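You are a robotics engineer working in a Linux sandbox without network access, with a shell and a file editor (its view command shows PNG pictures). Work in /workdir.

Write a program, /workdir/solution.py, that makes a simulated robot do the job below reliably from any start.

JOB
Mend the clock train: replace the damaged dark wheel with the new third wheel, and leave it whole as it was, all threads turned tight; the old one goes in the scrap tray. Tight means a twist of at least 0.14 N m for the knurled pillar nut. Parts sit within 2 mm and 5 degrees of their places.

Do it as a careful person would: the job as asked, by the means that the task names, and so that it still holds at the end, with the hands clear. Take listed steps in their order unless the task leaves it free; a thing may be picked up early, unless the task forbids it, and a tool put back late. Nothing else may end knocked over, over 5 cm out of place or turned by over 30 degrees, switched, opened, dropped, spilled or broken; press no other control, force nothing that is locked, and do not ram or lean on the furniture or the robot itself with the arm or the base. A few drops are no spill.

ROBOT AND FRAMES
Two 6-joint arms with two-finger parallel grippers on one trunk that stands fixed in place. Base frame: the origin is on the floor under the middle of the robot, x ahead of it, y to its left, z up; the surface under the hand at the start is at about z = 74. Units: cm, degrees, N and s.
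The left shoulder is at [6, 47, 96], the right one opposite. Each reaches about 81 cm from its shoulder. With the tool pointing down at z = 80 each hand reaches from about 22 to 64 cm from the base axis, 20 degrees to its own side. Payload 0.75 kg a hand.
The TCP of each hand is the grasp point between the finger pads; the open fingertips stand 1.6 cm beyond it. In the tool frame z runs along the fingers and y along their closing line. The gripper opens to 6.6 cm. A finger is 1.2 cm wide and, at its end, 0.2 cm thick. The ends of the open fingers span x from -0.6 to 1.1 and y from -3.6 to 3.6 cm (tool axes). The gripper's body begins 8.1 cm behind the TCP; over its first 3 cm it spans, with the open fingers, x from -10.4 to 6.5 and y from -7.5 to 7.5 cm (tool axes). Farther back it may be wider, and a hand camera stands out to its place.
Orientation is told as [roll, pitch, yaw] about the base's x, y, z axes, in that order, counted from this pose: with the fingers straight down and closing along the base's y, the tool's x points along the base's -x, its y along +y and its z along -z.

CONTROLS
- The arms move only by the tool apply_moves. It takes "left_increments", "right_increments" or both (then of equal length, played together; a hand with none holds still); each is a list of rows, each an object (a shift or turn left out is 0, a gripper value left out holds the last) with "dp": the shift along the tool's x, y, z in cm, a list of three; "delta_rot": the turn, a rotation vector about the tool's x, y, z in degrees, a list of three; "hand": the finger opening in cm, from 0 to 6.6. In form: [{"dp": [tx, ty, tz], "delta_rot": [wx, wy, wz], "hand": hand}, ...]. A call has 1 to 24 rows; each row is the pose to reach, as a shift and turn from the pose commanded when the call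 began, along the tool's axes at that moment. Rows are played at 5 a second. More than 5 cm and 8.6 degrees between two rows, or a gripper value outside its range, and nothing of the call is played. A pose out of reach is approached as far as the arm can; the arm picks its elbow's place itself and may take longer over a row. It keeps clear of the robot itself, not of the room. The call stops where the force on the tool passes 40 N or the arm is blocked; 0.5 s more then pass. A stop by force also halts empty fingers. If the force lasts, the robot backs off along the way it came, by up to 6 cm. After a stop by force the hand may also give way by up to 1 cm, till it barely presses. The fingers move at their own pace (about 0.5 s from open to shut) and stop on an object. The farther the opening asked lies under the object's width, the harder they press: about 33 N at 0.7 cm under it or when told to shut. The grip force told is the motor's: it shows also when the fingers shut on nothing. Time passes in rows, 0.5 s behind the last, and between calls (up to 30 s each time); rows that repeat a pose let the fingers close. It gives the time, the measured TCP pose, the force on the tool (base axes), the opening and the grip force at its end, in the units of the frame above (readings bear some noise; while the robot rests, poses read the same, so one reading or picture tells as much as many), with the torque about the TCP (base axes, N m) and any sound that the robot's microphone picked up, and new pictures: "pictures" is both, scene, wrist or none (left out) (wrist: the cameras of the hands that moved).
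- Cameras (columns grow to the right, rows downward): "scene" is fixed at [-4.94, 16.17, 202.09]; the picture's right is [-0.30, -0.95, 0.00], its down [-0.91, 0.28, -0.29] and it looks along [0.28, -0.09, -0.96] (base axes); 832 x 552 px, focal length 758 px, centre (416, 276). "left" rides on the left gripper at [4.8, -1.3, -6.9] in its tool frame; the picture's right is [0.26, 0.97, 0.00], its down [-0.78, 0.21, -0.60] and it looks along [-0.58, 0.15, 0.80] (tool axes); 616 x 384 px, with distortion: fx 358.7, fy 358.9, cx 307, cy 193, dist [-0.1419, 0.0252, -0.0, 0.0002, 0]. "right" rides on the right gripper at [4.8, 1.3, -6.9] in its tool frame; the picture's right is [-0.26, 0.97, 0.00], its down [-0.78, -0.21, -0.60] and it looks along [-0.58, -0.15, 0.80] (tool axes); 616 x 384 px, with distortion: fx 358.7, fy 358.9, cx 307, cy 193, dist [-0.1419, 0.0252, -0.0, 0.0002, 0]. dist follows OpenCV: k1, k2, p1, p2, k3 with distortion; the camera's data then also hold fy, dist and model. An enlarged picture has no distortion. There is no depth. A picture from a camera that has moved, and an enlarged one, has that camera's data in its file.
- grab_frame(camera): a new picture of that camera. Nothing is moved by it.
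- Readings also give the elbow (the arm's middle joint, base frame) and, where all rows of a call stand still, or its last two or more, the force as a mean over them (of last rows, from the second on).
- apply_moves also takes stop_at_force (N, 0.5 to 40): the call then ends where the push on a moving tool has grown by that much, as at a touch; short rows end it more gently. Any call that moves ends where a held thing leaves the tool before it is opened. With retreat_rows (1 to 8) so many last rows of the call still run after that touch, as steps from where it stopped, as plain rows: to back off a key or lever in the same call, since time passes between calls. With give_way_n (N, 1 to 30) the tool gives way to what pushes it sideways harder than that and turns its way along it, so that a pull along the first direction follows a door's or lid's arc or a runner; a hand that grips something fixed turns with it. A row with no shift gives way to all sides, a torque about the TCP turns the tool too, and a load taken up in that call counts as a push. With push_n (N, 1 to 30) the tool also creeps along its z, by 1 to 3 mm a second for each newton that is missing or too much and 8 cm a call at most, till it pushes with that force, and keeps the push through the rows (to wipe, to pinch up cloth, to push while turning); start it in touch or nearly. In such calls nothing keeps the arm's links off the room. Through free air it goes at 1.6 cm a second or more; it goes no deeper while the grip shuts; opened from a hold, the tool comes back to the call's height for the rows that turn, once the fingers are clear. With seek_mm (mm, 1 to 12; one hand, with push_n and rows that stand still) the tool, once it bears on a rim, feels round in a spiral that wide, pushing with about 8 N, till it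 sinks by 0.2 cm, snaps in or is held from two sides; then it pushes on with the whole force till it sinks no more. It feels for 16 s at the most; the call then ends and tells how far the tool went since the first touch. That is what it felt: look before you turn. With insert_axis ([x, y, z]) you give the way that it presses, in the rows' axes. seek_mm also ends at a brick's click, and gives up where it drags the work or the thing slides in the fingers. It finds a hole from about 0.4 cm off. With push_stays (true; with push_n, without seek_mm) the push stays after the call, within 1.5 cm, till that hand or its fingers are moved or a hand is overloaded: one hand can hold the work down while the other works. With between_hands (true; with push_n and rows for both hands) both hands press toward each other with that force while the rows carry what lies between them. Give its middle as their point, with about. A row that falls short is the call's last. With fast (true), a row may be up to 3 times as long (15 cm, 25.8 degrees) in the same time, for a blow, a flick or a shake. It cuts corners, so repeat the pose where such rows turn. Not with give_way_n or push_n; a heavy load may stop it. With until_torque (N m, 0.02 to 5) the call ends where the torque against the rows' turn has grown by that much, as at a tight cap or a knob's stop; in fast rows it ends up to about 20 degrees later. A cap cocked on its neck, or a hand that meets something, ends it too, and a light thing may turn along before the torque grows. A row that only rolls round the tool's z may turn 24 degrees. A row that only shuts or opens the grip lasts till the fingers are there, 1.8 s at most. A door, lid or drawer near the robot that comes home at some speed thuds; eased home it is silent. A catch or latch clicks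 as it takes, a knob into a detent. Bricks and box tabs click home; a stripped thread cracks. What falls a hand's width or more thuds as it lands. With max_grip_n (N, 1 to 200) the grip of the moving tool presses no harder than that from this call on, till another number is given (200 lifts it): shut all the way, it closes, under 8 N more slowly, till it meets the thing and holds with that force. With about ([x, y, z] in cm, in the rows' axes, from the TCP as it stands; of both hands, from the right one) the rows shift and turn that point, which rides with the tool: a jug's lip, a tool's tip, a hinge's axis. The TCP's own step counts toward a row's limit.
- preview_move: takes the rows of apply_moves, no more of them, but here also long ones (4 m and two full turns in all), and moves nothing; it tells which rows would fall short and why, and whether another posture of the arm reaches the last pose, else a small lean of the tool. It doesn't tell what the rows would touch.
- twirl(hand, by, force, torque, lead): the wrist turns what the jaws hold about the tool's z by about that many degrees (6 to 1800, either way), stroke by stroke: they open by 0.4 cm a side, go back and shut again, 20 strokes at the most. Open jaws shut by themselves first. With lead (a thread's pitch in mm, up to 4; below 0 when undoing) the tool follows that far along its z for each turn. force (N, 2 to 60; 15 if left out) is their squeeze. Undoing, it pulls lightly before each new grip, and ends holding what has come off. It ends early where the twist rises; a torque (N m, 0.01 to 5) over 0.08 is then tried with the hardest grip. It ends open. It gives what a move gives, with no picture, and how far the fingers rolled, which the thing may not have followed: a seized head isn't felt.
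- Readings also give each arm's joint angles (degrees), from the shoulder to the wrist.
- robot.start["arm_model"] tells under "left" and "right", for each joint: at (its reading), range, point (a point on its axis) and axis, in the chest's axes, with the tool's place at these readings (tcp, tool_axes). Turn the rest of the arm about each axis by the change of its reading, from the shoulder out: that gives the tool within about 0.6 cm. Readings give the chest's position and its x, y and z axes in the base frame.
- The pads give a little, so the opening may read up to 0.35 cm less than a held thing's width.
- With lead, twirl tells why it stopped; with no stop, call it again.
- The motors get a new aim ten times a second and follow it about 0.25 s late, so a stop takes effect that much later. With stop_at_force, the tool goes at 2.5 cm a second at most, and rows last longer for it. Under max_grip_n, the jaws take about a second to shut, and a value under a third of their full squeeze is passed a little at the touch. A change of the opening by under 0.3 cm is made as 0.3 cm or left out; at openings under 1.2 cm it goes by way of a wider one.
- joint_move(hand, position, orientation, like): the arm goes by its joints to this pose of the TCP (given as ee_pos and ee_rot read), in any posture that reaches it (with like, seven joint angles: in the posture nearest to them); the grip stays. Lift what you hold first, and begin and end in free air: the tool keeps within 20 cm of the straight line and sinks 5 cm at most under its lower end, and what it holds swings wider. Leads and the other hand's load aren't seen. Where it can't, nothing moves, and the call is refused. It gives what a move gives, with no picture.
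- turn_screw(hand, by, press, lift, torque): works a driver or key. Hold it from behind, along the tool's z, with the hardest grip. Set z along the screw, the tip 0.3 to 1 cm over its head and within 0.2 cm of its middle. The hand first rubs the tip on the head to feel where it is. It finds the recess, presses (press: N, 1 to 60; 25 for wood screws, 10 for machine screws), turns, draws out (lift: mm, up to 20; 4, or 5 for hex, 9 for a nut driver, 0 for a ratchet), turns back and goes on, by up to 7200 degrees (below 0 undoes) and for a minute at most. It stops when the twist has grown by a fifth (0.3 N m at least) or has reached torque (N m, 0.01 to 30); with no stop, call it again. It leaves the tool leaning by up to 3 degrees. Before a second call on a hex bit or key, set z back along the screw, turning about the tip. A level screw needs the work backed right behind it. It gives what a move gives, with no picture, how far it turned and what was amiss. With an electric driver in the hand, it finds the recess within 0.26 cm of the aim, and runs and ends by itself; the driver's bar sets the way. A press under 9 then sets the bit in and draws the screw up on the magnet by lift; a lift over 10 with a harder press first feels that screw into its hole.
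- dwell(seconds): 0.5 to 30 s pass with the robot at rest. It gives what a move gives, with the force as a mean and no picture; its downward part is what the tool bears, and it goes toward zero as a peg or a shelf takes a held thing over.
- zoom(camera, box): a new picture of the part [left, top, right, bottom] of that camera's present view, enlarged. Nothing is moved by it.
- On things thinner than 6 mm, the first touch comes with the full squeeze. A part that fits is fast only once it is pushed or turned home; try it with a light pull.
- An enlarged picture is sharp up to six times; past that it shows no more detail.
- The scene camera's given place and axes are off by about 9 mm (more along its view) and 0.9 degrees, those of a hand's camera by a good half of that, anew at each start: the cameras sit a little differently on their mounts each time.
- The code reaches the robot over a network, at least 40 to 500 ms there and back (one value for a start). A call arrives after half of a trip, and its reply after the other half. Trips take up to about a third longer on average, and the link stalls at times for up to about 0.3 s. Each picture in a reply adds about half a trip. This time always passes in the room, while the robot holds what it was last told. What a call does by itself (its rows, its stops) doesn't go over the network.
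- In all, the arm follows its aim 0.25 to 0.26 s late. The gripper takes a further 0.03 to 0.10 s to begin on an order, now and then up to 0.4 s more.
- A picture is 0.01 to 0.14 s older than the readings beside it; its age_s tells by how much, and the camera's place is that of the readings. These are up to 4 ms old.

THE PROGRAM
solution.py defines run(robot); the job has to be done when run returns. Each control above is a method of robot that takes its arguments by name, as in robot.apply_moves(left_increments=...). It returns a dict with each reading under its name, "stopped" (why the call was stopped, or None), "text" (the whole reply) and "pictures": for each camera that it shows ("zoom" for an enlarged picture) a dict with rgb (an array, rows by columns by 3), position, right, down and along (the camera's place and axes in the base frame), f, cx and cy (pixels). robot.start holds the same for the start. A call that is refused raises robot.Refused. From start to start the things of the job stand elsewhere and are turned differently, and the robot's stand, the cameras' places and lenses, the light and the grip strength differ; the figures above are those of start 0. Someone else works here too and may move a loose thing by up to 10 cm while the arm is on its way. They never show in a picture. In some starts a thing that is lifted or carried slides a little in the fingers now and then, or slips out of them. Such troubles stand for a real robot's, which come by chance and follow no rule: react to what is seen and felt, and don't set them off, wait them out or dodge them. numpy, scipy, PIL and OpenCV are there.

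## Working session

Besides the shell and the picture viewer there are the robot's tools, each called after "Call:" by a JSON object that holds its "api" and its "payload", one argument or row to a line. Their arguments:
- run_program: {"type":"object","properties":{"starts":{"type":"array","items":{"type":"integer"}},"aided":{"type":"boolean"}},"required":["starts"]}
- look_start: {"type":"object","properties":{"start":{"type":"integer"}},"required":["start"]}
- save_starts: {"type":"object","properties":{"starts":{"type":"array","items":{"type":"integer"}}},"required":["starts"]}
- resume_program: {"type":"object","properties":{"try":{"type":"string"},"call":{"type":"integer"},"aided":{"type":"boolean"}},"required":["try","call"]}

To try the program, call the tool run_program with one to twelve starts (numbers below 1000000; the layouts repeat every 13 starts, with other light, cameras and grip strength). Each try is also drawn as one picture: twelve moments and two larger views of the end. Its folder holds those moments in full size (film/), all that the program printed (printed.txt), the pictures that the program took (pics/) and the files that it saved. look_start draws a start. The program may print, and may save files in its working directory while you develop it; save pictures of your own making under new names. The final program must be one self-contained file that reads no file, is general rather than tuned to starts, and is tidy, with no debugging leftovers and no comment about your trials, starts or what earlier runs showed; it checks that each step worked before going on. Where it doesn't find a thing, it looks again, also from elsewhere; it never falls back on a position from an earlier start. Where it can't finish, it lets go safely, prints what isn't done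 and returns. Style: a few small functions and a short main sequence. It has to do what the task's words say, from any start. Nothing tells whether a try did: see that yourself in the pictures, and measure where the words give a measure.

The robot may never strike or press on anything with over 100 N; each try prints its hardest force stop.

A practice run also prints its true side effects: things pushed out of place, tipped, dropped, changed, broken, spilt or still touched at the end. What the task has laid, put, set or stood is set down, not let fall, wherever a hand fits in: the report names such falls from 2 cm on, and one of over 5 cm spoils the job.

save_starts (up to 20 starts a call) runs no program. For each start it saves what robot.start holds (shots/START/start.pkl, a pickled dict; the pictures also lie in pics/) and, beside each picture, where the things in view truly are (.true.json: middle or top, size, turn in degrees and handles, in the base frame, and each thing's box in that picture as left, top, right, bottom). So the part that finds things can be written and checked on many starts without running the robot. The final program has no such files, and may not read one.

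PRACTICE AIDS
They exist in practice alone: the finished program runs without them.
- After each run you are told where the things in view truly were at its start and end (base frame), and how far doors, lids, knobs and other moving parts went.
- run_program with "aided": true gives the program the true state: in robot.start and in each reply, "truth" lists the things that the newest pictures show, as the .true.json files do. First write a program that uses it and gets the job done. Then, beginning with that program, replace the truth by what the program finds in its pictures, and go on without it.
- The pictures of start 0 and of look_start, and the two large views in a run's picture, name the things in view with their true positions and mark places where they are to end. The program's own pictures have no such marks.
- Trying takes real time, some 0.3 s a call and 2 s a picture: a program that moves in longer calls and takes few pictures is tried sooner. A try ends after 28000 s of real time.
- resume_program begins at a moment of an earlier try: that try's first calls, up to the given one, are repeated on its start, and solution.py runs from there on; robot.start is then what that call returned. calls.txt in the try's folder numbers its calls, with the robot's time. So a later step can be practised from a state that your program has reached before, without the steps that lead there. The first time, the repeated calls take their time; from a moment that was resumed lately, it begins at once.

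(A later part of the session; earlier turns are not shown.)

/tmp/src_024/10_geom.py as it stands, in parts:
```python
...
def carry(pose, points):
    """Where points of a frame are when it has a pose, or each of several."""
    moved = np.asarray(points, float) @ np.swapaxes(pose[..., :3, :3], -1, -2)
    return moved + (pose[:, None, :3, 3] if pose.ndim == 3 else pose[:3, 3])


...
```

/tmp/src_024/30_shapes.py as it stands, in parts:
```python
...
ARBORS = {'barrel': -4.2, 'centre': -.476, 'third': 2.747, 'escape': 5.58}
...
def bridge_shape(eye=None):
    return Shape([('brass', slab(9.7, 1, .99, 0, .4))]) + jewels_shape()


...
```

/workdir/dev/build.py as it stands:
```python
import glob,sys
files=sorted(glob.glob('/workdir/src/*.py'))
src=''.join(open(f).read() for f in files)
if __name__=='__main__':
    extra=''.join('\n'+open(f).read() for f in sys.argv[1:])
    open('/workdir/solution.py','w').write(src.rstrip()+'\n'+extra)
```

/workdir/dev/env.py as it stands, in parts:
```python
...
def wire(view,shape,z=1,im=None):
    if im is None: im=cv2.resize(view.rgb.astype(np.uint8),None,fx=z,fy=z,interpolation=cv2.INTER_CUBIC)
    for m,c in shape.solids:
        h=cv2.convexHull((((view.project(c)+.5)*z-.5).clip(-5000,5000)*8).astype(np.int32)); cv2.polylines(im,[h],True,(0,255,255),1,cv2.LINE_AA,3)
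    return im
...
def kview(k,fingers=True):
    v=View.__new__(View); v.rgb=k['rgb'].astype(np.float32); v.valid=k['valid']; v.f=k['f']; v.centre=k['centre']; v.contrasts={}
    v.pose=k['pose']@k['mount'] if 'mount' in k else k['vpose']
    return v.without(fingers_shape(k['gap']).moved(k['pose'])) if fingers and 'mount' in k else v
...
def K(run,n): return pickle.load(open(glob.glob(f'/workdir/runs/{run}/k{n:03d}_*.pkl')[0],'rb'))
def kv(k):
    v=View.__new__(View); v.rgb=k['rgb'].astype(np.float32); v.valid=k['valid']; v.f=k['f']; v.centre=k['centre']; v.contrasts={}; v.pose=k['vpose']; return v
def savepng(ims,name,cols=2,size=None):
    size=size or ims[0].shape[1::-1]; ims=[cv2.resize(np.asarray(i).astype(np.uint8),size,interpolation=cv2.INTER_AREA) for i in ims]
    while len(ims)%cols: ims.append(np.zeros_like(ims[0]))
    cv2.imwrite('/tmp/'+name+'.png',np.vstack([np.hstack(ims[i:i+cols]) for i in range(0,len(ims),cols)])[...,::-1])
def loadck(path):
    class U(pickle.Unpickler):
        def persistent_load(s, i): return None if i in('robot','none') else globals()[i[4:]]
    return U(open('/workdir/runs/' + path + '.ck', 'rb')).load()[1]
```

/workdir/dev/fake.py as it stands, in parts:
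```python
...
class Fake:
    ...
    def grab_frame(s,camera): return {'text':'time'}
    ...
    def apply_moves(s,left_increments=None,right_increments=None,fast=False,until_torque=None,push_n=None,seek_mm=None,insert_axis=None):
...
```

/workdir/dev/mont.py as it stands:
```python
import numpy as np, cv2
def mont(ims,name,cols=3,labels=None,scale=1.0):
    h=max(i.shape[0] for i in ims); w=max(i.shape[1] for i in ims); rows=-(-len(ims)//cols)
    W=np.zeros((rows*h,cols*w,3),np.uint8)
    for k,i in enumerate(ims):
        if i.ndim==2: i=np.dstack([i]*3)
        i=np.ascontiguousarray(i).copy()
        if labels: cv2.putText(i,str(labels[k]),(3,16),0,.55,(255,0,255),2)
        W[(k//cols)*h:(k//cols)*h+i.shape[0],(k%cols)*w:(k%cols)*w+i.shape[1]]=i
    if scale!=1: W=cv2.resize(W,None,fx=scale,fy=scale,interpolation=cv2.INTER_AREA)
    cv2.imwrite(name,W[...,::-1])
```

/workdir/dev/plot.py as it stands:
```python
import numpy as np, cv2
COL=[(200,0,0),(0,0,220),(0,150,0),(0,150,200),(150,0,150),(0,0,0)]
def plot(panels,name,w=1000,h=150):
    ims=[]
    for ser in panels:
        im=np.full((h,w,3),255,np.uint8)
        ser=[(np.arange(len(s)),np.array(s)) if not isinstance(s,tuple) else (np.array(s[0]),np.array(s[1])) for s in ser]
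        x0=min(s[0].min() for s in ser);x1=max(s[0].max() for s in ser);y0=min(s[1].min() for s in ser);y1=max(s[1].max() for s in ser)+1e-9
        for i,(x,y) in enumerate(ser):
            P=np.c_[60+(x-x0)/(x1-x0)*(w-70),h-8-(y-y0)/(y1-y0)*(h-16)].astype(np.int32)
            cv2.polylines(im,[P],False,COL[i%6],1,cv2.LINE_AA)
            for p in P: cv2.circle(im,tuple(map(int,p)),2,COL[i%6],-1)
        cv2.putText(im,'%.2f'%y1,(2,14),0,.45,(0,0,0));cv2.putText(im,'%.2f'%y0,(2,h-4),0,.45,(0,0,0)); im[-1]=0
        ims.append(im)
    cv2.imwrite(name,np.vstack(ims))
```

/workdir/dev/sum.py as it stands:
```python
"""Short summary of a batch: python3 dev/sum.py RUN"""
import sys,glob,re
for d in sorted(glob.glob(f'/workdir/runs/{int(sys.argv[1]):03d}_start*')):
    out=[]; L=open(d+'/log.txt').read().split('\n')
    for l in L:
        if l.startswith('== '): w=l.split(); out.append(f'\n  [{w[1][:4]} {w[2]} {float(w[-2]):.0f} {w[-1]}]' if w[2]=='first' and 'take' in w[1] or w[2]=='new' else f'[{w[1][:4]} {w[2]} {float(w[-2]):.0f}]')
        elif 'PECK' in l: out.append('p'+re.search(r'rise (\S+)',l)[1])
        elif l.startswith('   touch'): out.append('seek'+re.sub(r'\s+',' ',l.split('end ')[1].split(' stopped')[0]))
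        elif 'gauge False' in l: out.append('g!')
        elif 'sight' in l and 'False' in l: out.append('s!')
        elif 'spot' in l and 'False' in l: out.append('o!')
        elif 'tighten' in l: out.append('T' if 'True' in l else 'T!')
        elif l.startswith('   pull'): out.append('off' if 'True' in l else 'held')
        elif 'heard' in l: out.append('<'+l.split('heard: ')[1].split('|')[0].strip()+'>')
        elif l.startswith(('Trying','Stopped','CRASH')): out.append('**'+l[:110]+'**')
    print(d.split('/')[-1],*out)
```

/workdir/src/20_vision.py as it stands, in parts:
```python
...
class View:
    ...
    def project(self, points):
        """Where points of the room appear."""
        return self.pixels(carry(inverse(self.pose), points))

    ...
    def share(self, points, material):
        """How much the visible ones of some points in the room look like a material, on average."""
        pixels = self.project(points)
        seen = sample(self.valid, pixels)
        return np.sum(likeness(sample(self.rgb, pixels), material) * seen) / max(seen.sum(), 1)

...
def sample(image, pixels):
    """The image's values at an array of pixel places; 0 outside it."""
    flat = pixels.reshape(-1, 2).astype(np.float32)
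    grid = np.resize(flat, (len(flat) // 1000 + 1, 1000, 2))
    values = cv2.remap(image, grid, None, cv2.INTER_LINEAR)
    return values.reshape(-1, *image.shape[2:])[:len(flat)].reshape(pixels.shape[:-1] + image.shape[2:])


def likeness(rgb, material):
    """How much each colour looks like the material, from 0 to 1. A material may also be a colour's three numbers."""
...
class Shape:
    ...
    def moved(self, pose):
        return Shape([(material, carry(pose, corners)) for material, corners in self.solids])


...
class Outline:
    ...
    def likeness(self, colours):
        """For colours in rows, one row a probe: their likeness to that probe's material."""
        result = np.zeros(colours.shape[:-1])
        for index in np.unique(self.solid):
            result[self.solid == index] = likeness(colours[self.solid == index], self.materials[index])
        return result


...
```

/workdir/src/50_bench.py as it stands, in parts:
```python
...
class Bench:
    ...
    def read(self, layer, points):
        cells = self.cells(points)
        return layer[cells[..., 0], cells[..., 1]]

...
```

```bash
cd /workdir && python3 dev/sum.py 28 | cut -c1-900; grep -n "spot" runs/028_start17/log.txt | cut -c1-140 | head -70
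```

```text
028_start14 
  [take first 25 14:29] off [take second 123] off [take train 219] [take escape 251] s! [scra damaged 282] 
  [fit new 316 14:44] g! p0.84 g! p-0.02 [fit escape 365] s! g! p0.08 [fit train 403] p0.10 [fit second 440] seek[-0.04 -0.01 0.56] dt 9.3 held T [fit first 564] seek[-0.01 -0.01 0.5 ] dt 12.2 held T
028_start15 
  [take first 26 14:29] s! off [take second 211] off [take train 307] [take escape 331] s! [scra damaged 359] 
  [fit new 392 14:47] s! s! s! g! p0.15 [fit escape 469] s! s! g! p0.59 g! p0.61 g! p0.60 g! p0.60 g! p0.05 [fit train 551] p1.26 p1.52 p1.57 p1.54 p1.59 p1.62 p1.54 p1.46 p1.56 p0.21 [fit second 701] seek[ 0.01 -0.08 0.29] dt 18.8 held T [fit first 836] seek[0.08 0.01 0.43] dt 13.5 held T! T
028_start16 
  [take first 27 14:30] s! held held held off [take second 205] off [take train 298] [take escape 326] s! [scra damaged 357] s! 
  [fit new 392 14:48] s! s! g! p0.18 [fit escape 433] s! s! g! p-0.02 [fit train 467] p-0.00 [fit second 510] seek[-0.1 -0.04 0.42] dt 18.8 held T [fit first 644] seek[ 0.1 -0.04 0.38] dt 19.7 held T! T
028_start17 o! 
  [take first 24 14:30] off [take second 117] off [take train 218] s! [take escape 253] s! s! [scra damaged 284] s! o! o! o! o! o! o! o! o! o! o! o! o! o! o! o! o! o! o! o! o! s! o! o! o! o! o! o! o! o! o! o! o! o! o! o! o! o! o! o! o! o! s! 
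  [fit new 431 14:51] g! p0.10 [fit escape 465] s! s! g! p0.56 g! p0.57 g! p0.07 [fit train 524] g! g! g! p0.73 g! p0.77 g! p0.78 g! p0.75 g! p0.77 g! p0.74 g! p0.78 g! p0.97 g! p0.75 g! p0.93 p0.84 p0.86 p0.88 p0.93 p0.88 p0.92 p0.90 p0.79 p0.77 p0.76 g! g! g! p0.65 g! p0.64 g! p0.63 g! p0.67 g! p0.62 g! p0.63 g! p0.65 g! p0.66 g! p0.66 g! p0.63 **Stopped: the train bridge does not go into its place. Not done: fit the train bridge, fit the second pillar nu**
028_start18 o! o! 
  [take first 30 14:30] off s! [take second 147] off [take train 251] [take escape 291] [scra damaged 327] 
  [fit new 361 14:46] s! s! g! p0.18 [fit escape 409] s! g! p0.72 g! p-0.00 [fit train 468] p-0.09 [fit second 520] seek[-0.09 -0.02 0.51] dt 19.2 held T [fit first 672] seek[-0.01 -0. 0.49] dt 11.3 held T
028_start20 
  [take first 24 14:30] off [take second 159] off [take train 249] [take escape 271] s! [scra damaged 296] 
  [fit new 325 14:45] g! p0.26 [fit escape 368] s! s! p0.09 [fit train 404] **Trying again: the train bridge slipped out of the fingers.** p0.53 p0.10 [fit second 471] seek[-0.01 -0.02 0.48] dt 13.9 held T [fit first 593] seek[0.03 0.01 0.37] dt 18.9 held T
028_start21 
  [take first 22 14:29] held off [take second 150] off [take train 234] [take escape 255] g! [scra damaged 280] 
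  [fit new 308 14:43] s! g! p0.17 [fit escape 364] s! g! p0.16 [fit train 398] p0.05 [fit second 432] o! seek[-0.12 -0.05 0.51] dt 18.4 held T [fit first 562] s! seek[-0.02 0.02 0.5 ] dt 18.1 held T
028_start22 o! o! 
  [take first 25 14:29] s! held off g! s! [take second 166] off [take train 257] [take escape 284] s! s! [scra damaged 311] 
  [fit new 341 14:45] g! p0.20 [fit escape 382] s! s! g! p0.04 [fit train 415] p0.06 [fit second 452] seek[-0.01 0. 0.44] dt 17.7 held T! T [fit first 596] s! s! seek[-0.38 -0.01 0.34] dt 15.6 held **Trying again: the first pillar nut is not between the fingers.** o! o! o! o! o! o! o! o! o! o! o! o! s! off seek[ 0.28 -0.09 0.08] dt 18.8 held **Trying again: the first pillar nut is not between the fingers.** o! o! o! o! o! o! o! o! o! o! o! o! s! held off seek[ 0.04 -0.03 0.14] dt 16.4 held **Trying again: the first pillar nut is not between the fingers.** o! o! o! o! o! o! o! o! o! o! o! o! **Stopped: the first pillar nut keeps slipping away. Not done: fit the first pillar nut.**
028_start23 
  [take first 25 14:29] s! off [take second 198] off [take train 291] [take escape 318] s! [scra damaged 343] 
  [fit new 374 14:47] o! **Stopped: the new wheel cannot be taken from where it is. Not done: fit the new wheel, fit the escape wheel, fi**
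028_start24 
  [take first 26 14:29] off [take second 122] off [take train 226] [take escape 251] [scra damaged 288] 
  [fit new 324 14:44] g! p0.21 [fit escape 364] s! g! p0.05 [fit train 401] p1.30 p0.16 [fit second 450] seek[0.02 0. 0.51] dt 18.6 off seek[-0.03 0. 0.59] dt 11.1 off seek[-0.09 -0.01 0.48] dt 18.7 held T [fit first 695] seek[ 0.02 -0.02 0.34] dt 18.7 held T
028_start28 
  [take first 23 14:29] s! off [take second 191] off [take train 277] **Stopped: there is no place to lay the train bridge. Not done: take out the train bridge, take out the escape w**
028_start29 
  [take first 26 14:29] s! held held off s! [take second 189] off [take train 282] [take escape 311] s! [scra damaged 338] 
  [fit new 368 14:46] s! g! p0.74 g! p-0.01 [fit escape 421] s! s! g! p0.58 g! p0.05 [fit train 470] p-0.03 [fit second 509] seek[-0.06 -0.02 0.55] dt 11.3 held T [fit first 642] s! seek[-0.06 -0. 0.48] dt 10.3 off s! s! seek[ 0.01 -0.04 0.47] dt 19.0 held T
1:  spot k1 movement True [37.58  2.25 73.21] az 90 tilt 1 sup 0.64 n 583 cpu 0.5
2:  spot k2 scrap tray True [ 42.04 -15.12  73.58] az 89 tilt 0 sup 0.81 n 198 cpu 0.1
7:  spot k5 new wheel False [ 34.98 -12.95  75.79] az -92 tilt 60 sup 0.14 n 22 cpu 0.4
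8:  spot k6 new wheel True [27.45  8.08 76.45] az 51 tilt 61 sup 0.89 n 138 cpu 0.4
87:  spot k22 scrap tray True [ 42.04 -15.12  73.59] az 89 tilt 0 sup 0.81 n 198 cpu 0.1
88:  spot k23 first pillar nut True [48.19 16.94 74.83] az -0 tilt 0 sup 0.69 n 33 cpu 0.1
89:  spot k24 second pillar nut True [ 28.43 -13.03  74.78] az -0 tilt 0 sup 0.90 n 44 cpu 0.1
90:  spot k25 train bridge False [28.65 15.46 74.34] az 0 tilt 0 sup 0.44 n 118 cpu 0.3
91:  spot k26 train bridge False [28.65 15.46 74.35] az 0 tilt 0 sup 0.44 n 117 cpu 0.3
92:  spot k27 train bridge False [37.03 15.55 74.11] az -180 tilt 0 sup 0.42 n 108 cpu 0.3
93:  spot k28 train bridge False [37.03 15.56 74.1 ] az -180 tilt 0 sup 0.41 n 106 cpu 0.3
94:  spot k29 train bridge False [63.37 19.42 74.17] az 74 tilt 0 sup 0.25 n 67 cpu 0.3
95:  spot k30 train bridge False [60.29 -3.55 74.19] az -97 tilt 0 sup 0.30 n 80 cpu 0.3
96:  spot k31 train bridge False [58.49  2.94 74.19] az -97 tilt 0 sup 0.27 n 72 cpu 0.3
97:  spot k32 train bridge False [60.8  16.66 74.32] az -107 tilt 0 sup 0.31 n 83 cpu 0.3
98:  spot k33 train bridge False [ 19.58 -28.12  74.2 ] az -7 tilt 0 sup 0.07 n 4 cpu 0.2
99:  spot k34 train bridge False [ 27.86 -28.48  74.21] az 180 tilt 0 sup 0.06 n 3 cpu 0.2
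100:  spot k35 train bridge False [28.69 15.92 73.79] az 0 tilt 0 sup 1.00 n 37 cpu 0.2
101:  spot k36 train bridge False [28.68 15.86 73.82] az -0 tilt 0 sup 1.00 n 37 cpu 0.2
102:  spot k37 train bridge False [28.61 14.53 74.09] az 174 tilt 0 sup 1.00 n 17 cpu 0.2
103:  spot k38 train bridge False [29.68 29.66 74.14] az 178 tilt 0 sup 0.10 n 15 cpu 0.2
104:  spot k39 train bridge False [ 51.97 -10.16  74.35] az 91 tilt 0 sup 0.10 n 16 cpu 0.2
105:  spot k40 train bridge False [ 40.05 -28.28  74.21] az -0 tilt 0 sup 0.07 n 4 cpu 0.2
106:  spot k41 train bridge False [ 59.62 -11.23  74.12] az 172 tilt 0 sup 0.06 n 12 cpu 0.2
107:  spot k42 train bridge False [56.29 -4.63 74.22] az 9 tilt 0 sup 0.35 n 13 cpu 0.2
108:  spot k43 train bridge False [65.26 13.89 74.27] az 79 tilt 0 sup 0.40 n 20 cpu 0.2
109:  spot k44 train bridge False [68.69 18.71 74.28] az -178 tilt 0 sup 0.39 n 24 cpu 0.2
110:  spot k45 escape wheel True [ 30.3  -22.1   75.02] az 104 tilt 74 sup 0.73 n 96 cpu 0.5
111:  spot k46 new wheel True [27.44  8.08 76.44] az 51 tilt 61 sup 0.88 n 136 cpu 0.5
114:  spot k48 scrap tray True [ 42.04 -15.12  73.59] az 89 tilt 0 sup 0.81 n 198 cpu 0.1
115:  spot k49 first pillar nut True [48.2  16.94 74.82] az -0 tilt 0 sup 0.67 n 32 cpu 0.1
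116:  spot k50 second pillar nut True [ 28.42 -13.02  74.82] az -0 tilt 0 sup 0.92 n 45 cpu 0.1
117:  spot k51 train bridge False [28.64 15.45 74.4 ] az 1 tilt 0 sup 0.45 n 119 cpu 0.2
118:  spot k52 train bridge False [28.6  15.44 74.57] az 0 tilt 0 sup 0.44 n 118 cpu 0.2
119:  spot k53 train bridge False [37.03 15.56 74.11] az -180 tilt 0 sup 0.41 n 108 cpu 0.3
120:  spot k54 train bridge False [37.02 15.56 74.14] az -180 tilt 0 sup 0.40 n 103 cpu 0.3
121:  spot k55 train bridge False [63.34 19.43 74.22] az 74 tilt 0 sup 0.26 n 70 cpu 0.3
122:  spot k56 train bridge False [60.82 16.57 74.23] az -107 tilt 0 sup 0.31 n 83 cpu 0.3
123:  spot k57 train bridge False [60.28 -3.48 74.22] az -97 tilt 0 sup 0.30 n 80 cpu 0.3
124:  spot k58 train bridge False [54.49 20.58 74.07] az 146 tilt 0 sup 0.09 n 22 cpu 0.3
125:  spot k59 train bridge False [ 24.95 -28.44  74.21] az -180 tilt 0 sup 0.06 n 3 cpu 0.2
126:  spot k60 train bridge False [ 22.64 -28.43  74.18] az -1 tilt 0 sup 0.09 n 4 cpu 0.2
127:  spot k61 train bridge False [28.67 16.03 73.75] az 0 tilt 0 sup 1.00 n 39 cpu 0.2
128:  spot k62 train bridge False [28.66 15.98 73.77] az 0 tilt 0 sup 1.00 n 39 cpu 0.2
129:  spot k63 train bridge False [28.71 14.49 74.09] az 174 tilt 0 sup 1.00 n 16 cpu 0.2
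130:  spot k64 train bridge False [35.58 34.68 74.17] az 180 tilt 0 sup 0.06 n 10 cpu 0.2
131:  spot k65 train bridge False [52.15 -9.59 74.03] az 90 tilt 0 sup 0.10 n 16 cpu 0.2
132:  spot k66 train bridge False [ 39.53 -28.24  74.21] az -1 tilt 0 sup 0.08 n 5 cpu 0.2
133:  spot k67 train bridge False [56.47 -7.06 74.26] az -143 tilt 0 sup 0.09 n 11 cpu 0.2
134:  spot k68 train bridge False [56.31 -8.77 74.17] az -144 tilt 0 sup 0.07 n 11 cpu 0.2
135:  spot k69 train bridge False [66.69 21.91 74.21] az -101 tilt 0 sup 0.44 n 23 cpu 0.2
136:  spot k70 train bridge False [65.14 13.75 74.26] az 80 tilt 0 sup 0.43 n 22 cpu 0.2
137:  spot k71 escape wheel True [ 30.32 -22.1   75.03] az 104 tilt 74 sup 0.74 n 99 cpu 0.5
138:  spot k72 new wheel True [27.44  8.09 76.46] az 51 tilt 61 sup 0.87 n 133 cpu 0.5
141:  spot k74 scrap tray True [ 42.04 -15.11  73.59] az 89 tilt 0 sup 0.81 n 198 cpu 0.1
142:  spot k75 damaged wheel True [ 41.9  -15.05  76.4 ] az -76 tilt 61 sup 0.72 n 113 cpu 0.5
146:  spot k77 new wheel True [27.54  8.17 75.58] az 52 tilt 61 sup 0.84 n 165 cpu 0.6
160:  spot k83 escape wheel True [ 30.37 -22.14  75.01] az 104 tilt 73 sup 0.77 n 120 cpu 0.5
182:  spot k93 train bridge True [29.13 15.93 74.06] az -180 tilt 0 sup 0.85 n 174 cpu 0.2
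232:  spot k118 train bridge True [29.56 15.16 74.18] az 180 tilt 1 sup 0.87 n 180 cpu 0.2
283:  spot k143 train bridge True [25.54 -3.45 74.5 ] az 90 tilt 0 sup 0.68 n 126 cpu 0.2
```

```bash
cd /workdir && sed -n 60,86p runs/028_start17/log.txt | cut -c1-170; cat > /tmp/a.py <<'E'
exec(open('/workdir/dev/env.py').read())
ims=[]
for n in (25,93,118):
    k=K('028_start17',n); v=kv(k)
    ims.append(wire(v,bridge_shape().moved(k['fitpose'])))
    print(n,k['place'],[(t['name'],t.get('centre'),t.get('yaw')) for t in k['truth'] if 'bridge' in t['name']])
k=K('028_start17',21); print(k['tag']); ims.append(kv(k).rgb)
savepng(ims,'a',2,(696,432))
E
python3 /tmp/a.py
```

```text
CHECKPOINT take_out1 call 90 t 218.3
== take_out train bridge t 218.3 14:40
  rest l spare 1.25 [28.5 15.5 74.2] tool tilt 0 slack 21.7 cpu 0.0
  sight k13 l t 227.0 True [ 0.77 -0.01  0.14  0.21  0.31  0.15] sup 0.75 n 304 sd [0.02 0.03 0.03]
  settle True [-0.    0.06 -0.01] [ 0.1  -0.1  -0.33] dt 1.6
  sight k14 l t 236.9 True [-0.04  0.    0.03  0.04 -0.04 -0.04] sup 0.97 n 138 sd [0.06 0.1  0.03]
  gauge True [ 0.05 -0.   -0.04 -0.13  0.59  0.05] at [ 0.26 -0.    1.15] sup 1.00 n 59 tilt 1.0 err(tool) [-0.03  0.03  0.05] tilt 0
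  rest l spare 1.25 [28.5  15.5  74.66] tool tilt 1 slack 21.9 cpu 0.0
  sight k15 l t 241.5 False [-0.14 -0.02 -0.02 -0.15 -0.18  0.03] sup 0.95 n 19 sd [0.13 0.25 0.17]
CHECKPOINT take_out2 call 112 t 253.4
== take_out escape wheel t 253.4 14:42
  rest l spare 1.25 [ 27.   -20.5   75.24] tool tilt 43 slack 5.5 cpu 0.1
  sight k16 l t 257.2 False [-0. -0. -0. -0. -0.  0.] sup 0.72 n 18 sd [0.11 0.13 0.14]
  settle True [-0.06  0.   -0.06] [-0.14  0.18  0.25] dt 0.8
  sight k17 l t 265.8 True [ 0.12  0.09 -0.06  0.3   0.    0.1 ] sup 0.88 n 36 sd [0.08 0.13 0.14]
  gauge True [-0.26 -0.11  0.11  1.26 -0.75 -0.77] at [ 2.36 -0.11  6.24] sup 0.57 n 71 tilt 1.4 err(tool) [-0.01  0.05  0.01] tilt 2
  rest l spare 1.25 [ 30.   -22.    75.24] tool tilt 44 slack 3.9 cpu 0.1
  sight k18 l t 273.5 False [-0.04 -0.07  0.03 -0.2  -0.03 -0.07] sup 0.00 n 0 sd [0.22 0.21 0.18]
CHECKPOINT take_out3 call 132 t 284.0
== scrap damaged wheel t 284.0 14:43
  rest r spare 1.25 [ 41.92 -15.05  76.2 ] tool tilt 33 slack 16.7 cpu 0.0
  sight k19 r t 295.2 True [ 0.03 -0.01 -0.05 -0.15 -0.06 -0.11] sup 0.80 n 134 sd [0.07 0.11 0.08]
  settle False [0.05 0.04 0.06] [ 0.19 -0.11  0.03] dt 2.5
  sight k20 r t 305.8 True [ 0.04  0.    0.02 -0.   -0.13 -0.01] sup 0.77 n 92 sd [0.09 0.12 0.1 ]
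  gauge True [-0.03  0.04 -0.09 -0.39 -0.45  0.17] at [2.27 0.04 5.52] sup 0.62 n 103 tilt 0.5 err(tool) [0.11 0.02 0.08] tilt 0
  rest r spare 1.25 [ 41.92 -15.05  76.2 ] tool tilt 33 slack 16.6 cpu 0.0
  sight k21 r t 312.6 False [-0.01  0.01  0.    0.04  0.11  0.06] sup 1.00 n 4 sd [0.18 0.14 0.15]
25 [28.5 15.5 74.2] [('train bridge', [29.6, 17.3, 74.2], 0.0)]
93 [28.5 15.5 74.2] [('train bridge', [35.3, 17.8, 74.2], 0.0)]
118 [28.5 15.5 74.2] [('train bridge', [35.3, 16.9, 74.2], 0.0)]
look
```

View /tmp/a.png

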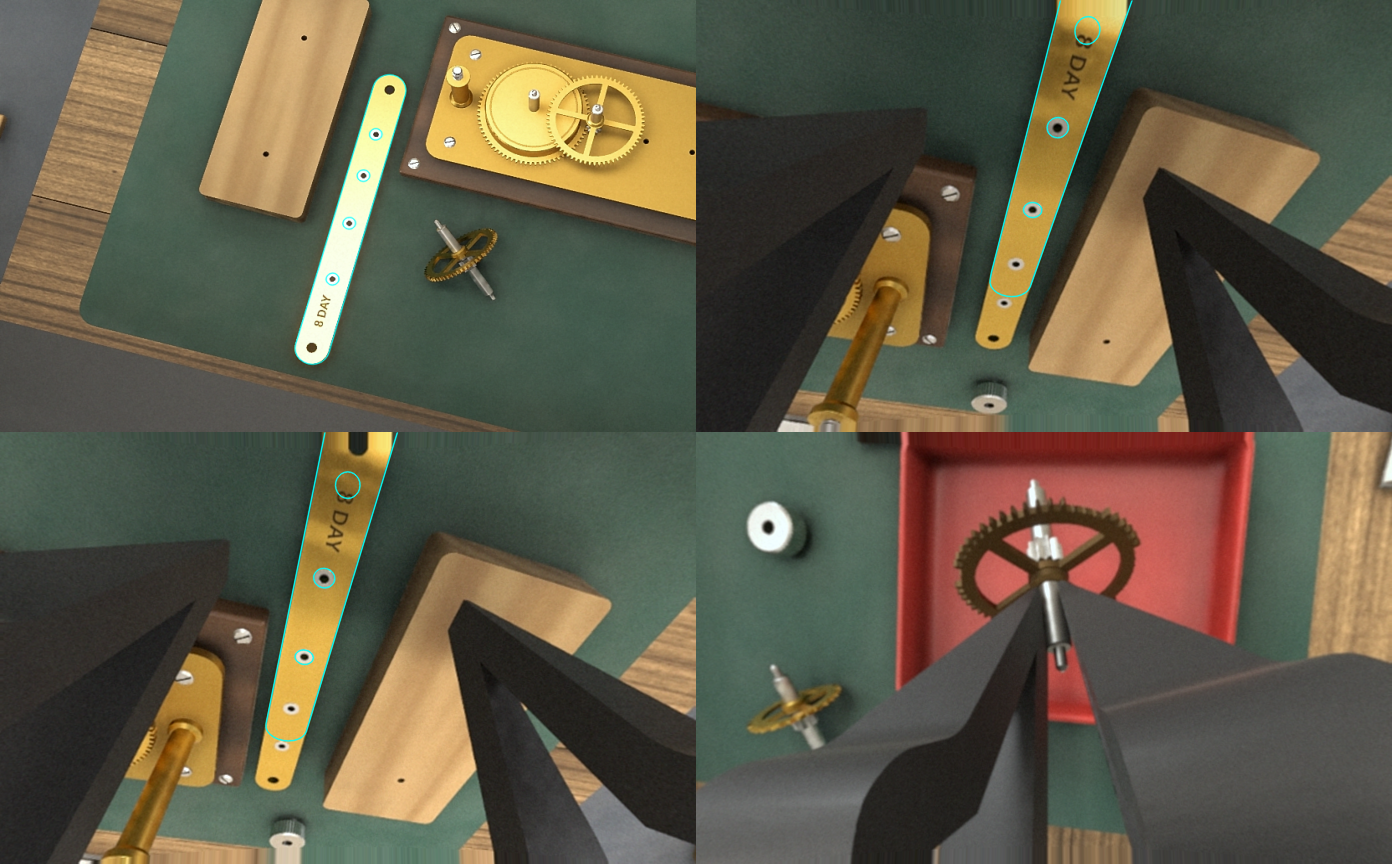

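```bash
cd /workdir && tail -22 runs/028_start23/log.txt | cut -c1-190; sed -n 195,206p runs/028_start23/calls.txt | cut -c1-160; cat > /tmp/a.py <<'E'
exec(open('/workdir/dev/env.py').read())
k=K('028_start17',25); v=kv(k)
print(sample(v.rgb,v.project(carry(k['fitpose'],np.array([[x,.6,.4] for x in (-8,-3,1,4,7)])))))
print(sample(v.rgb,v.project(carry(k['fitpose'],np.array([[x,.27,.4] for x in ARBORS.values()])))))
k=K('028_start17',21); v=kview(k); w=loadck('028_start17/take_out3')
P=carry(w.tray.pose,w.tray.footprint); px=v.project(P); c=sample(v.rgb,px)[sample(v.valid,px)>0]
print(v.share(P,'red')); print(np.c_[c,likeness(c,'red')][::4])
E
python3 /tmp/a.py
```

```text
  sight k19 r t 346.5 True [ 0.02  0.   -0.03  0.    0.   -0.06] sup 1.00 n 142 sd [0.1  0.1  0.04]
  settle True [-0.02  0.05 -0.06] [-0.16  0.04 -0.06] dt 0.9
  sight k20 r t 355.3 True [-0.   -0.01  0.01 -0.02 -0.02  0.01] sup 0.97 n 57 sd [0.13 0.12 0.08]
  gauge True [-0.04  0.03 -0.13 -0.28  0.04  0.22] at [2.33 0.03 5.38] sup 0.62 n 100 tilt 0.5 err(tool) [-0.06  0.06  0.15] tilt 0
  rest r spare 1.25 [ 34.93 -21.82  76.2 ] tool tilt 33 slack 15.2 cpu 0.0
  sight k21 r t 360.8 True [0.   0.   0.06 0.07 0.03 0.02] sup 0.97 n 128 sd [0.1  0.1  0.11]
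  spot k22 scrap tray True [ 34.93 -21.83  73.97] az 45 tilt 1 sup 0.80 n 198 cpu 0.1
  spot k23 damaged wheel True [ 34.97 -21.84  75.81] az 108 tilt 63 sup 0.66 n 105 cpu 0.5
CHECKPOINT scrap4 call 181 t 373.7
== fit new wheel t 373.7 14:47
  rest l spare 1.25 [49.5  8.  75.8] tool tilt 0 slack 2.2 cpu 0.0
  sight k24 l t 379.9 True [-0.14  0.05  0.01  0.2   0.26  0.19] sup 0.86 n 156 sd [0.04 0.03 0.06]
  spot k25 new wheel True [51.97  1.51 76.15] az 43 tilt 60 sup 0.77 n 164 cpu 0.5
  settle False [-0.21  0.11 -0.5 ] [ 0.6   0.14 -0.19] dt 2.6
  sight k26 l t 390.2 True [ 0.06  0.05 -0.01 -0.01 -0.04  0.15] sup 0.89 n 109 sd [0.05 0.03 0.07]
  gauge True [ 0.2  -0.06 -0.29  0.5  -0.91 -0.83] at [ 4.52 -0.06  3.21] sup 0.73 n 114 tilt 59.9 err(tool) [0.09 0.13 0.18] tilt 59
  rest l spare 1.25 [49.5  8.  75.8] tool tilt 1 slack 2.4 cpu 0.0
  sight k27 l t 398.2 True [-0.07  0.13 -0.    0.08 -0.03  0.01] sup 0.99 n 139 sd [0.08 0.1  0.11]
  sight k28 r t 420.6 True [ 0.06  0.09  0.    0.02 -0.15  0.26] sup 0.92 n 60 sd [0.09 0.09 0.12]
  spot k29 new wheel False [47.91  3.16 76.02] az -11 tilt 126 sup 0.07 n 8 cpu 0.4
  spot k30 new wheel True [55.21 15.07 76.09] az -124 tilt 127 sup 0.74 n 93 cpu 0.5
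Stopped: the new wheel cannot be taken from where it is. Not done: fit the new wheel, fit the escape wheel, fit the train bridge, fit the second pillar nut, fit the first pillar nut.
195 398.4 s grab_frame
196 400.0 s apply_moves
197 401.4 s apply_moves
198 402.6 s apply_moves
199 403.9 s apply_moves
200 405.5 s apply_moves
201 411.1 s apply_moves
202 412.0 s apply_moves
203 417.5 s apply_moves
204 420.6 s apply_moves
205 420.8 s grab_frame
206 426.8 s apply_moves
[[251.   255.   232.25]
 [250.53 254.84 232.38]
 [250.38 252.38 209.75]
 [249.88 254.06 181.66]
 [250.22 246.8  153.81]]
[[250.23 253.36 252.23]
 [249.31 253.31 251.19]
 [251.   255.   252.99]
 [250.96 254.96 247.24]]
0.6051911893098251
[[179.    92.91  85.31   0.78]
 [205.46 101.12  90.03   1.  ]
 [197.58  98.46  89.33   0.98]
 [213.79  99.91  90.97   1.  ]
 [208.32 100.4   91.82   1.  ]
 [201.83 206.23 201.39   0.  ]
 [173.65  86.8   79.91   0.96]
 [172.74  86.5   79.94   0.95]
 [183.35  92.72  84.95   0.91]
 [ 58.63  41.54  19.73   0.  ]
 [148.66  75.86  68.96   0.84]
 [145.56  77.63  72.24   0.63]]
```

```bash
cd /workdir && cp solution.py /tmp/sol_prev.py && cat > solution.py <<'E'
def run(robot):
    def show(tag):
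        r = robot.grab_frame(camera='left')
        print(tag, [(t['centre'], t['yaw'], t['tilt']) for t in r.get('truth', []) if 'third' in t['name'] and 'dam' not in t['name']])
    def state(r): print('  ', r['time'], r['left_ee_pos'], r['left_wrist_force'], r['left_finger_gap'], r['left_grasp_force'])
    state(robot.start); show('before')
    state(robot.apply_moves(left_increments=[{'hand': 1.6}] * 2)); show('open')
    state(robot.dwell(seconds=1)); show('dwell')
    state(robot.apply_moves(left_increments=[{'dp': [0, 0, -z]} for z in (2.2, 3.5, 4.8, 4.8)])); show('lift')
    state(robot.dwell(seconds=3)); show('later')
E
```

```text
(no output)
```

Call:
{"api": "resume_program", "payload": {
  "try": "028_start23",
  "call": 198,
  "aided": true
}}

```text
start 23: the program ran to its end; ended at 412 s after 9 calls; force stops 0; side effects: none; picture: runs/029_start23/film.png
truly, at the start (base frame, cm): spring barrel middle [54.2, -7.3, 78.9], turned -135.0 degrees; centre wheel middle [51.6, -9.9, 78.9], turned -135.0 degrees; third wheel middle [51.5, 0.7, 75.8], turned 143.0 degrees; escape wheel middle [47.3, -14.2, 78.9], turned -135.0 degrees; train bridge middle [51.3, -10.3, 81.8], turned -135.0 degrees; knurled pillar nut middle [57.4, -4.1, 82.7], turned -135.0 degrees; knurled pillar nut middle [45.1, -16.4, 82.7], turned -135.0 degrees; damaged dark wheel middle [49.3, -12.2, 78.9], turned -135.0 degrees; scrap top [34.6, -22.6, 74.4], turned -135.0 degrees; scrap tray middle [34.6, -22.6, 75.2], turned -135.0 degrees; leaflet middle [70.8, -20.6, 87.3], turned -127.0 degrees; wheel block middle [62.9, 4.9, 75.0], turned -135.0 degrees
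truly, at the end (base frame, cm): spring barrel middle [54.2, -7.3, 78.9], turned -135.0 degrees; centre wheel middle [51.6, -9.9, 78.9], turned -135.0 degrees; escape wheel middle [26.2, -14.2, 75.2], turned -135.0 degrees; train bridge middle [37.2, -1.6, 74.2], turned -136.0 degrees; knurled pillar nut middle [44.6, 1.5, 74.7], turned -137.0 degrees; knurled pillar nut middle [35.7, -7.8, 74.7], turned -34.0 degrees; damaged dark wheel middle [34.6, -22.7, 76.1], turned -72.0 degrees; scrap top [34.6, -22.6, 74.4], turned -135.0 degrees; wheel block middle [62.9, 4.9, 75.0], turned -135.0 degrees; sweep hand middle [70.0, 26.9, 76.1], turned -135.0 degrees; scrap tray middle [34.6, -22.6, 75.2], turned -135.0 degrees; leaflet middle [70.8, -20.6, 87.3], turned -127.0 degrees; long clock hand middle [74.1, 30.5, 76.0], turned -135.0 degrees; hands board middle [76.9, 33.4, 75.0], turned -135.0 degrees; short clock hand middle [77.4, 35.0, 76.0], turned -135.0 degrees
   402.6 [48.33, 6.57, 77.12] [3.6, -3.4, 6.0] 0.46 33.4
before [([49.4, 7.1, 75.8], -23.0, 59)]
   404.1 [48.31, 6.65, 77.04] [0.1, 0.4, 1.3] 1.57 0.0
open [([49.6, 6.9, 75.7], -26.0, 60)]
   406.0 [48.3, 6.67, 77.0] [-0.6, 0.6, 1.0] 1.57 0.0
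dwell [([49.5, 7.0, 75.7], -26.0, 60)]
   407.8 [47.92, 7.0, 79.95] [0.0, -1.2, -1.9] 1.57 0.1
lift [([49.0, 10.6, 75.8], 63.0, 59)]
   411.7 [47.96, 6.94, 80.13] [0.9, -0.4, -1.4] 1.57 0.2
later [([50.5, 12.0, 75.8], 93.0, 59)]
```

```bash
cd /workdir && ls runs/029_start23/pics | head -20; cat > /tmp/a.py <<'E'
exec(open('/workdir/dev/env.py').read())
fs=sorted(glob.glob('/workdir/runs/029_start23/pics/*left.png'))[-5:]
savepng([cv2.imread(f)[...,::-1] for f in (fs[0],fs[2],fs[3],fs[4])],'a',2)
E
python3 /tmp/a.py
```

```text
241_left.json
241_left.png
243_left.json
243_left.png
245_left.json
245_left.png
247_left.json
247_left.png
249_left.json
249_left.png
```

View /tmp/a.png

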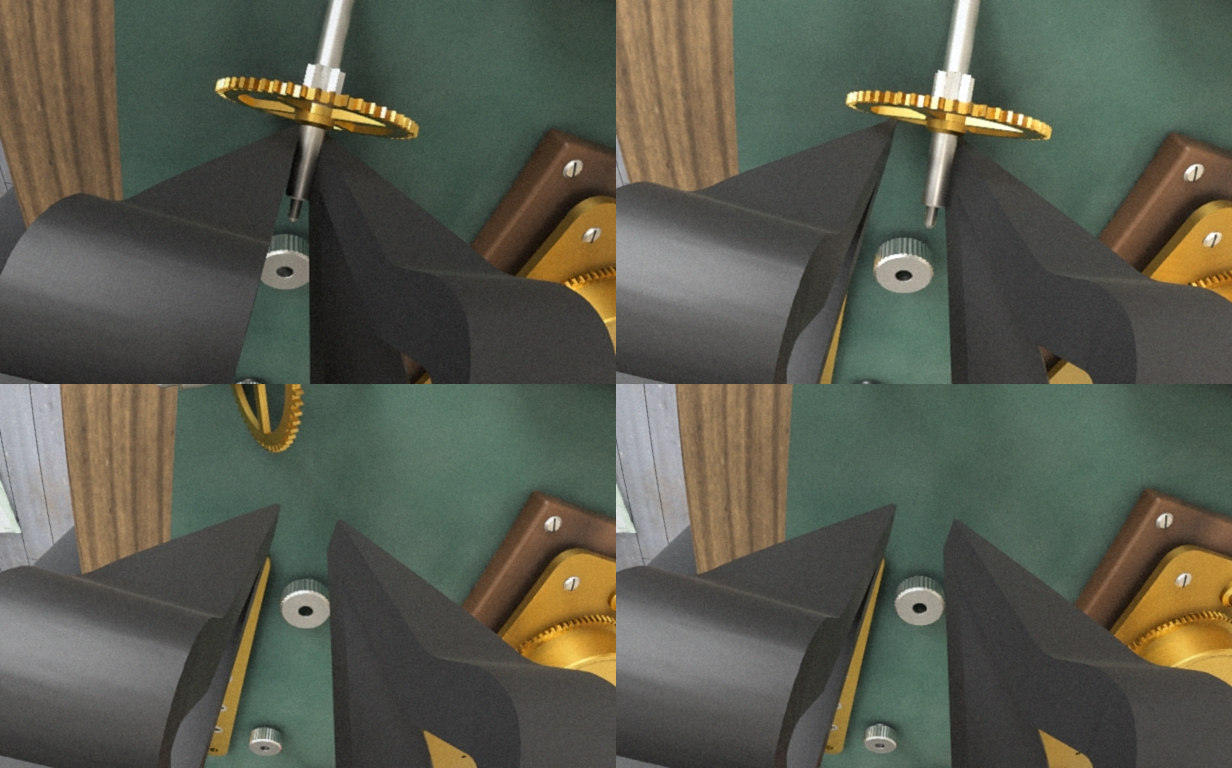

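```bash
cd /workdir && awk '/== fit first/{f=1} f' runs/028_start22/log.txt | grep -v "spot\|stay" | cut -c1-150 | sed 's/  */ /g' | head -52; echo; awk '/== take_out train/{f=1} f' runs/028_start28/log.txt | cut -c1-170 | head -8
```

```text
== fit first pillar nut t 595.5 14:59
 sight k49 r t 600.9 False [ 0. 0.01 -0. -0. -0. -0. ] sup 0.74 n 14 sd [0.14 0.08 0.11]
 settle False [-0.2 -0.12 -0.39] [-0.29 0.23 0.08] dt 2.6
 sight k51 r t 610.7 False [ 0. 0. -0. -0. -0. -0.] sup 0.00 n 0 sd [0.16 0.15 0.16]
 gauge True [0.07 0.02 0.05 0. 0. 0. ] at [0.44 0.02 1.98] tilt 1.2 err(tool) [-0.32 -0.01 0.17] tilt 1
CHECKPOINT held0 call 316 t 610.7
 sight k52 r t 614.0 True [-0.01 0.02 -0.03 -0.17 0.04 -0.04] sup 0.76 n 187 sd [0.03 0.03 0.04]
 sight k53 r t 616.1 True [ 0.01 0. 0.06 0.07 0.08 -0.05] sup 0.95 n 57 sd [0.07 0.06 0.07]
 gauge True [ 0. -0. 0. 0. 0. 0.] at [0.44 0.02 1.98] tilt 1.1 err(tool) [-0.22 -0.02 0.21] tilt 1
 sight k54 r t 618.5 True [-0.01 0.01 0. -0.01 0.06 -0.09] sup 0.91 n 50 sd [0.06 0.05 0.06]
 gauge True [ 0. 0. 0. -0. -0. 0.] at [0.44 0.02 1.98] tilt 0.5 err(tool) [-0.25 -0.05 0.19] tilt 1
 settle True [0.01 0.06 0.07] [0.18 0.09 0.08] dt 1.3
 SEEK from [-0.29 -0.04 0.86] F [-0.5 -0.2 0.5] lag [ 0.17 -0.61 -0.16]
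 >> the right tool went since the first touch: [-0.07, -0.08, -0.36] | stopped in row 2 (right hand): it sank and bears again, or is held from two s
 touch [-0.28 0.01 0.7 ] end [-0.38 -0.01 0.34] dt 15.6 stopped True F [ 1.9 1.2 -1.1] err(tool) [-0.53 -0.04 0.01] tilt 0
 stroke t 638.3 turns 0.08 rise 0.60 before -0.39 after -0.53 [0.56 0.02] F [-12.4 -9.8 4.4] Tz 0.01 2.06 20.3 0.01>0.01
 stroke t 640.8 turns 0.38 rise 0.57 before -0.53 after -0.74 [ 0.64 -0.01] F [-5.3 -5.3 1. ] Tz 0.07 2.06 20.6 -0.00>-0.00
 pull False ['0.03/-10N', '0.01/1N']
 settle False [-0.05 -0.03 -0.27] [-0.23 0.15 0.03] dt 1.7
 stroke t 652.4 turns 0.77 rise 0.53 before -0.27 after -0.38 [0.14 0.05] F [-1.3 0.4 5.4] Tz -0.03 2.06 18.9 0.03>0.02
 settle False [-0.02 -0.03 -0.01] [-0.22 -0.21 -0.17] dt 1.7
 stroke t 661.4 turns 1.16 rise 0.49 before -0.01 after -0.18 [0.03 0.03] F [-4. -3.9 1.5] Tz 0.09 2.06 19.3 0.08>0.05
 settle False [-0.27 -0.13 -0.54] [-0.12 1.02 0.07] dt 1.7
 stroke t 669.5 turns 1.55 rise 0.45 before -0.54 after -0.67 [0.3 0.3] F [-1.9 -2.6 -0.9] Tz 0.03 2.06 18.1 0.04>0.03
 settle True [-0. -0.03 0.18] [0.19 0.11 0.13] dt 0.9
 stroke t 677.2 turns 1.94 rise 0.41 before 0.18 after -0.12 [-0.07 0.01] F [-6.4 -5.9 2.5] Tz 0.08 2.09 20.6 0.05>0.04
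 settle False [-0.2 -0.11 -0.62] [-0.25 0.79 -0.03] dt 1.7
 stroke t 685.9 turns 2.33 rise 0.38 before -0.62 after -0.55 [0.34 0.22] F [-2. -3.1 -0.7] Tz 0.11 2.06 19.0 -0.09>-0.05
 settle False [-0.07 -0.06 -0.05] [-0.17 0.26 -0.03] dt 1.7
 stroke t 694.9 turns 2.72 rise 0.34 before -0.05 after -0.08 [0.05 0.08] F [-2.1 -2.7 3.8] Tz 0.01 2.06 20.1 -0.03>-0.02
 settle False [-0.12 -0.06 -0.47] [-0.35 0.48 0.02] dt 1.7
 stroke t 703.6 turns 3.11 rise 0.30 before -0.47 after -0.51 [0.25 0.14] F [-2.9 -3.4 -0.6] Tz 0.05 2.06 19.0 -0.01>-0.00
 settle False [-0.14 -0.08 -0.11] [-0.23 0.43 0.18] dt 1.7
 stroke t 712.1 turns 3.50 rise 0.26 before -0.11 after -0.15 [0.08 0.15] F [-3.1 -2.2 0.5] Tz 0.05 2.06 19.2 0.01>0.01
 settle True [0.07 0.04 0.18] [ 0.25 -0.05 0.03] dt 0.0
 stroke t 718.7 turns 3.88 rise 0.22 before 0.18 after -0.25 [-0.1 -0.08] F [-1.9 -1. 1.9] Tz 0.06 2.03 12.9 -0.01>-0.00
 settle True [0. 0.05 0.07] [ 0.13 -0. -0.12] dt 0.0
 stroke t 725.1 turns 4.27 rise 0.18 before 0.07 after -0.10 [-0.08 -0.02] F [-3.7 -3.9 1.3] Tz 0.07 2.06 19.8 0.03>0.02
 settle True [0.11 0.03 0.12] [-0.04 -0.43 -0.02] dt 0.0
 stroke t 732.1 turns 4.66 rise 0.14 before 0.12 after -0.18 [-0.06 -0.11] F [-0.9 -1.3 0.6] Tz 0.07 2.06 19.0 -0.02>-0.01
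 settle True [-0. 0.03 -0.09] [-0.07 0.3 -0.12] dt 0.0
 stroke t 738.9 turns 5.05 rise 0.10 before -0.09 after -0.39 [ 0.03 -0.01] F [-4.1 -5.3 -1. ] Tz 0.09 2.06 19.2 0.02>0.01
 settle True [ 0.01 -0.05 -0.02] [-0.02 -0.24 -0.03] dt 0.0
 stroke t 746.1 turns 5.43 rise 0.07 before -0.02 after -0.21 [0.06 0. ] F [-2.4 -2.8 1.8] Tz 0.05 2.06 19.9 0.01>0.01
 settle True [0.11 0.02 0.16] [ 0.09 -0.2 -0.02] dt 0.0
 stroke t 752.8 turns 5.82 rise 0.03 before 0.16 after -0.20 [-0.06 -0.11] F [-1.7 -2.1 1.8] Tz 0.05 2.06 19.3 -0.03>-0.02
 settle False [-0.06 -0.09 -0.32] [-0.27 0.23 -0.13] dt 1.8
 >> stopped in row 7 (right hand): the held thing left the tool
 stroke t 762.0 turns 5.82 rise 0.03 before -0.32 after -0.36 [0.22 0.09] F [3.1 2. 2.3] Tz 0.03 1.68 0.0 -0.03>-0.02
Trying again: the first pillar nut is not between the fingers.
 sight k67 r t 807.8 True [-0.03 0.04 -0. -0.17 -0.07 -0.04] sup 0.80 n 204 sd [0.04 0.03 0.05]
 sight k68 r t 809.9 False [ 0.01 -0.03 0. 0.11 0.05 0.03] sup 1.00 n 2 sd [0.12 0.12 0.15]

== take_out train bridge t 276.7 14:43
  rest r spare 1.25 [28.5 -8.5 74.2] tool tilt 0 slack 15.7 cpu 0.0
  sight k13 r t 279.4 True [-0.03  0.03 -0.09  0.11 -0.13 -0.14] sup 0.73 n 312 sd [0.02 0.02 0.03]
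  settle False [-0.03 -0.1  -0.2 ] [-0.15  0.16 -0.33] dt 2.4
  sight k14 r t 290.1 True [-0.    0.   -0.04  0.07  0.07 -0.  ] sup 0.99 n 156 sd [0.09 0.09 0.03]
  gauge True [ 0.04  0.03 -0.09  0.36  0.45 -0.13] at [-0.15  0.03  0.5 ] sup 1.00 n 64 tilt 1.5 err(tool) [0.05 0.04 0.08] tilt 2
  rest r spare 1.25 None  cpu 0.0
  rest r spare 0.5 None  cpu 0.0
```

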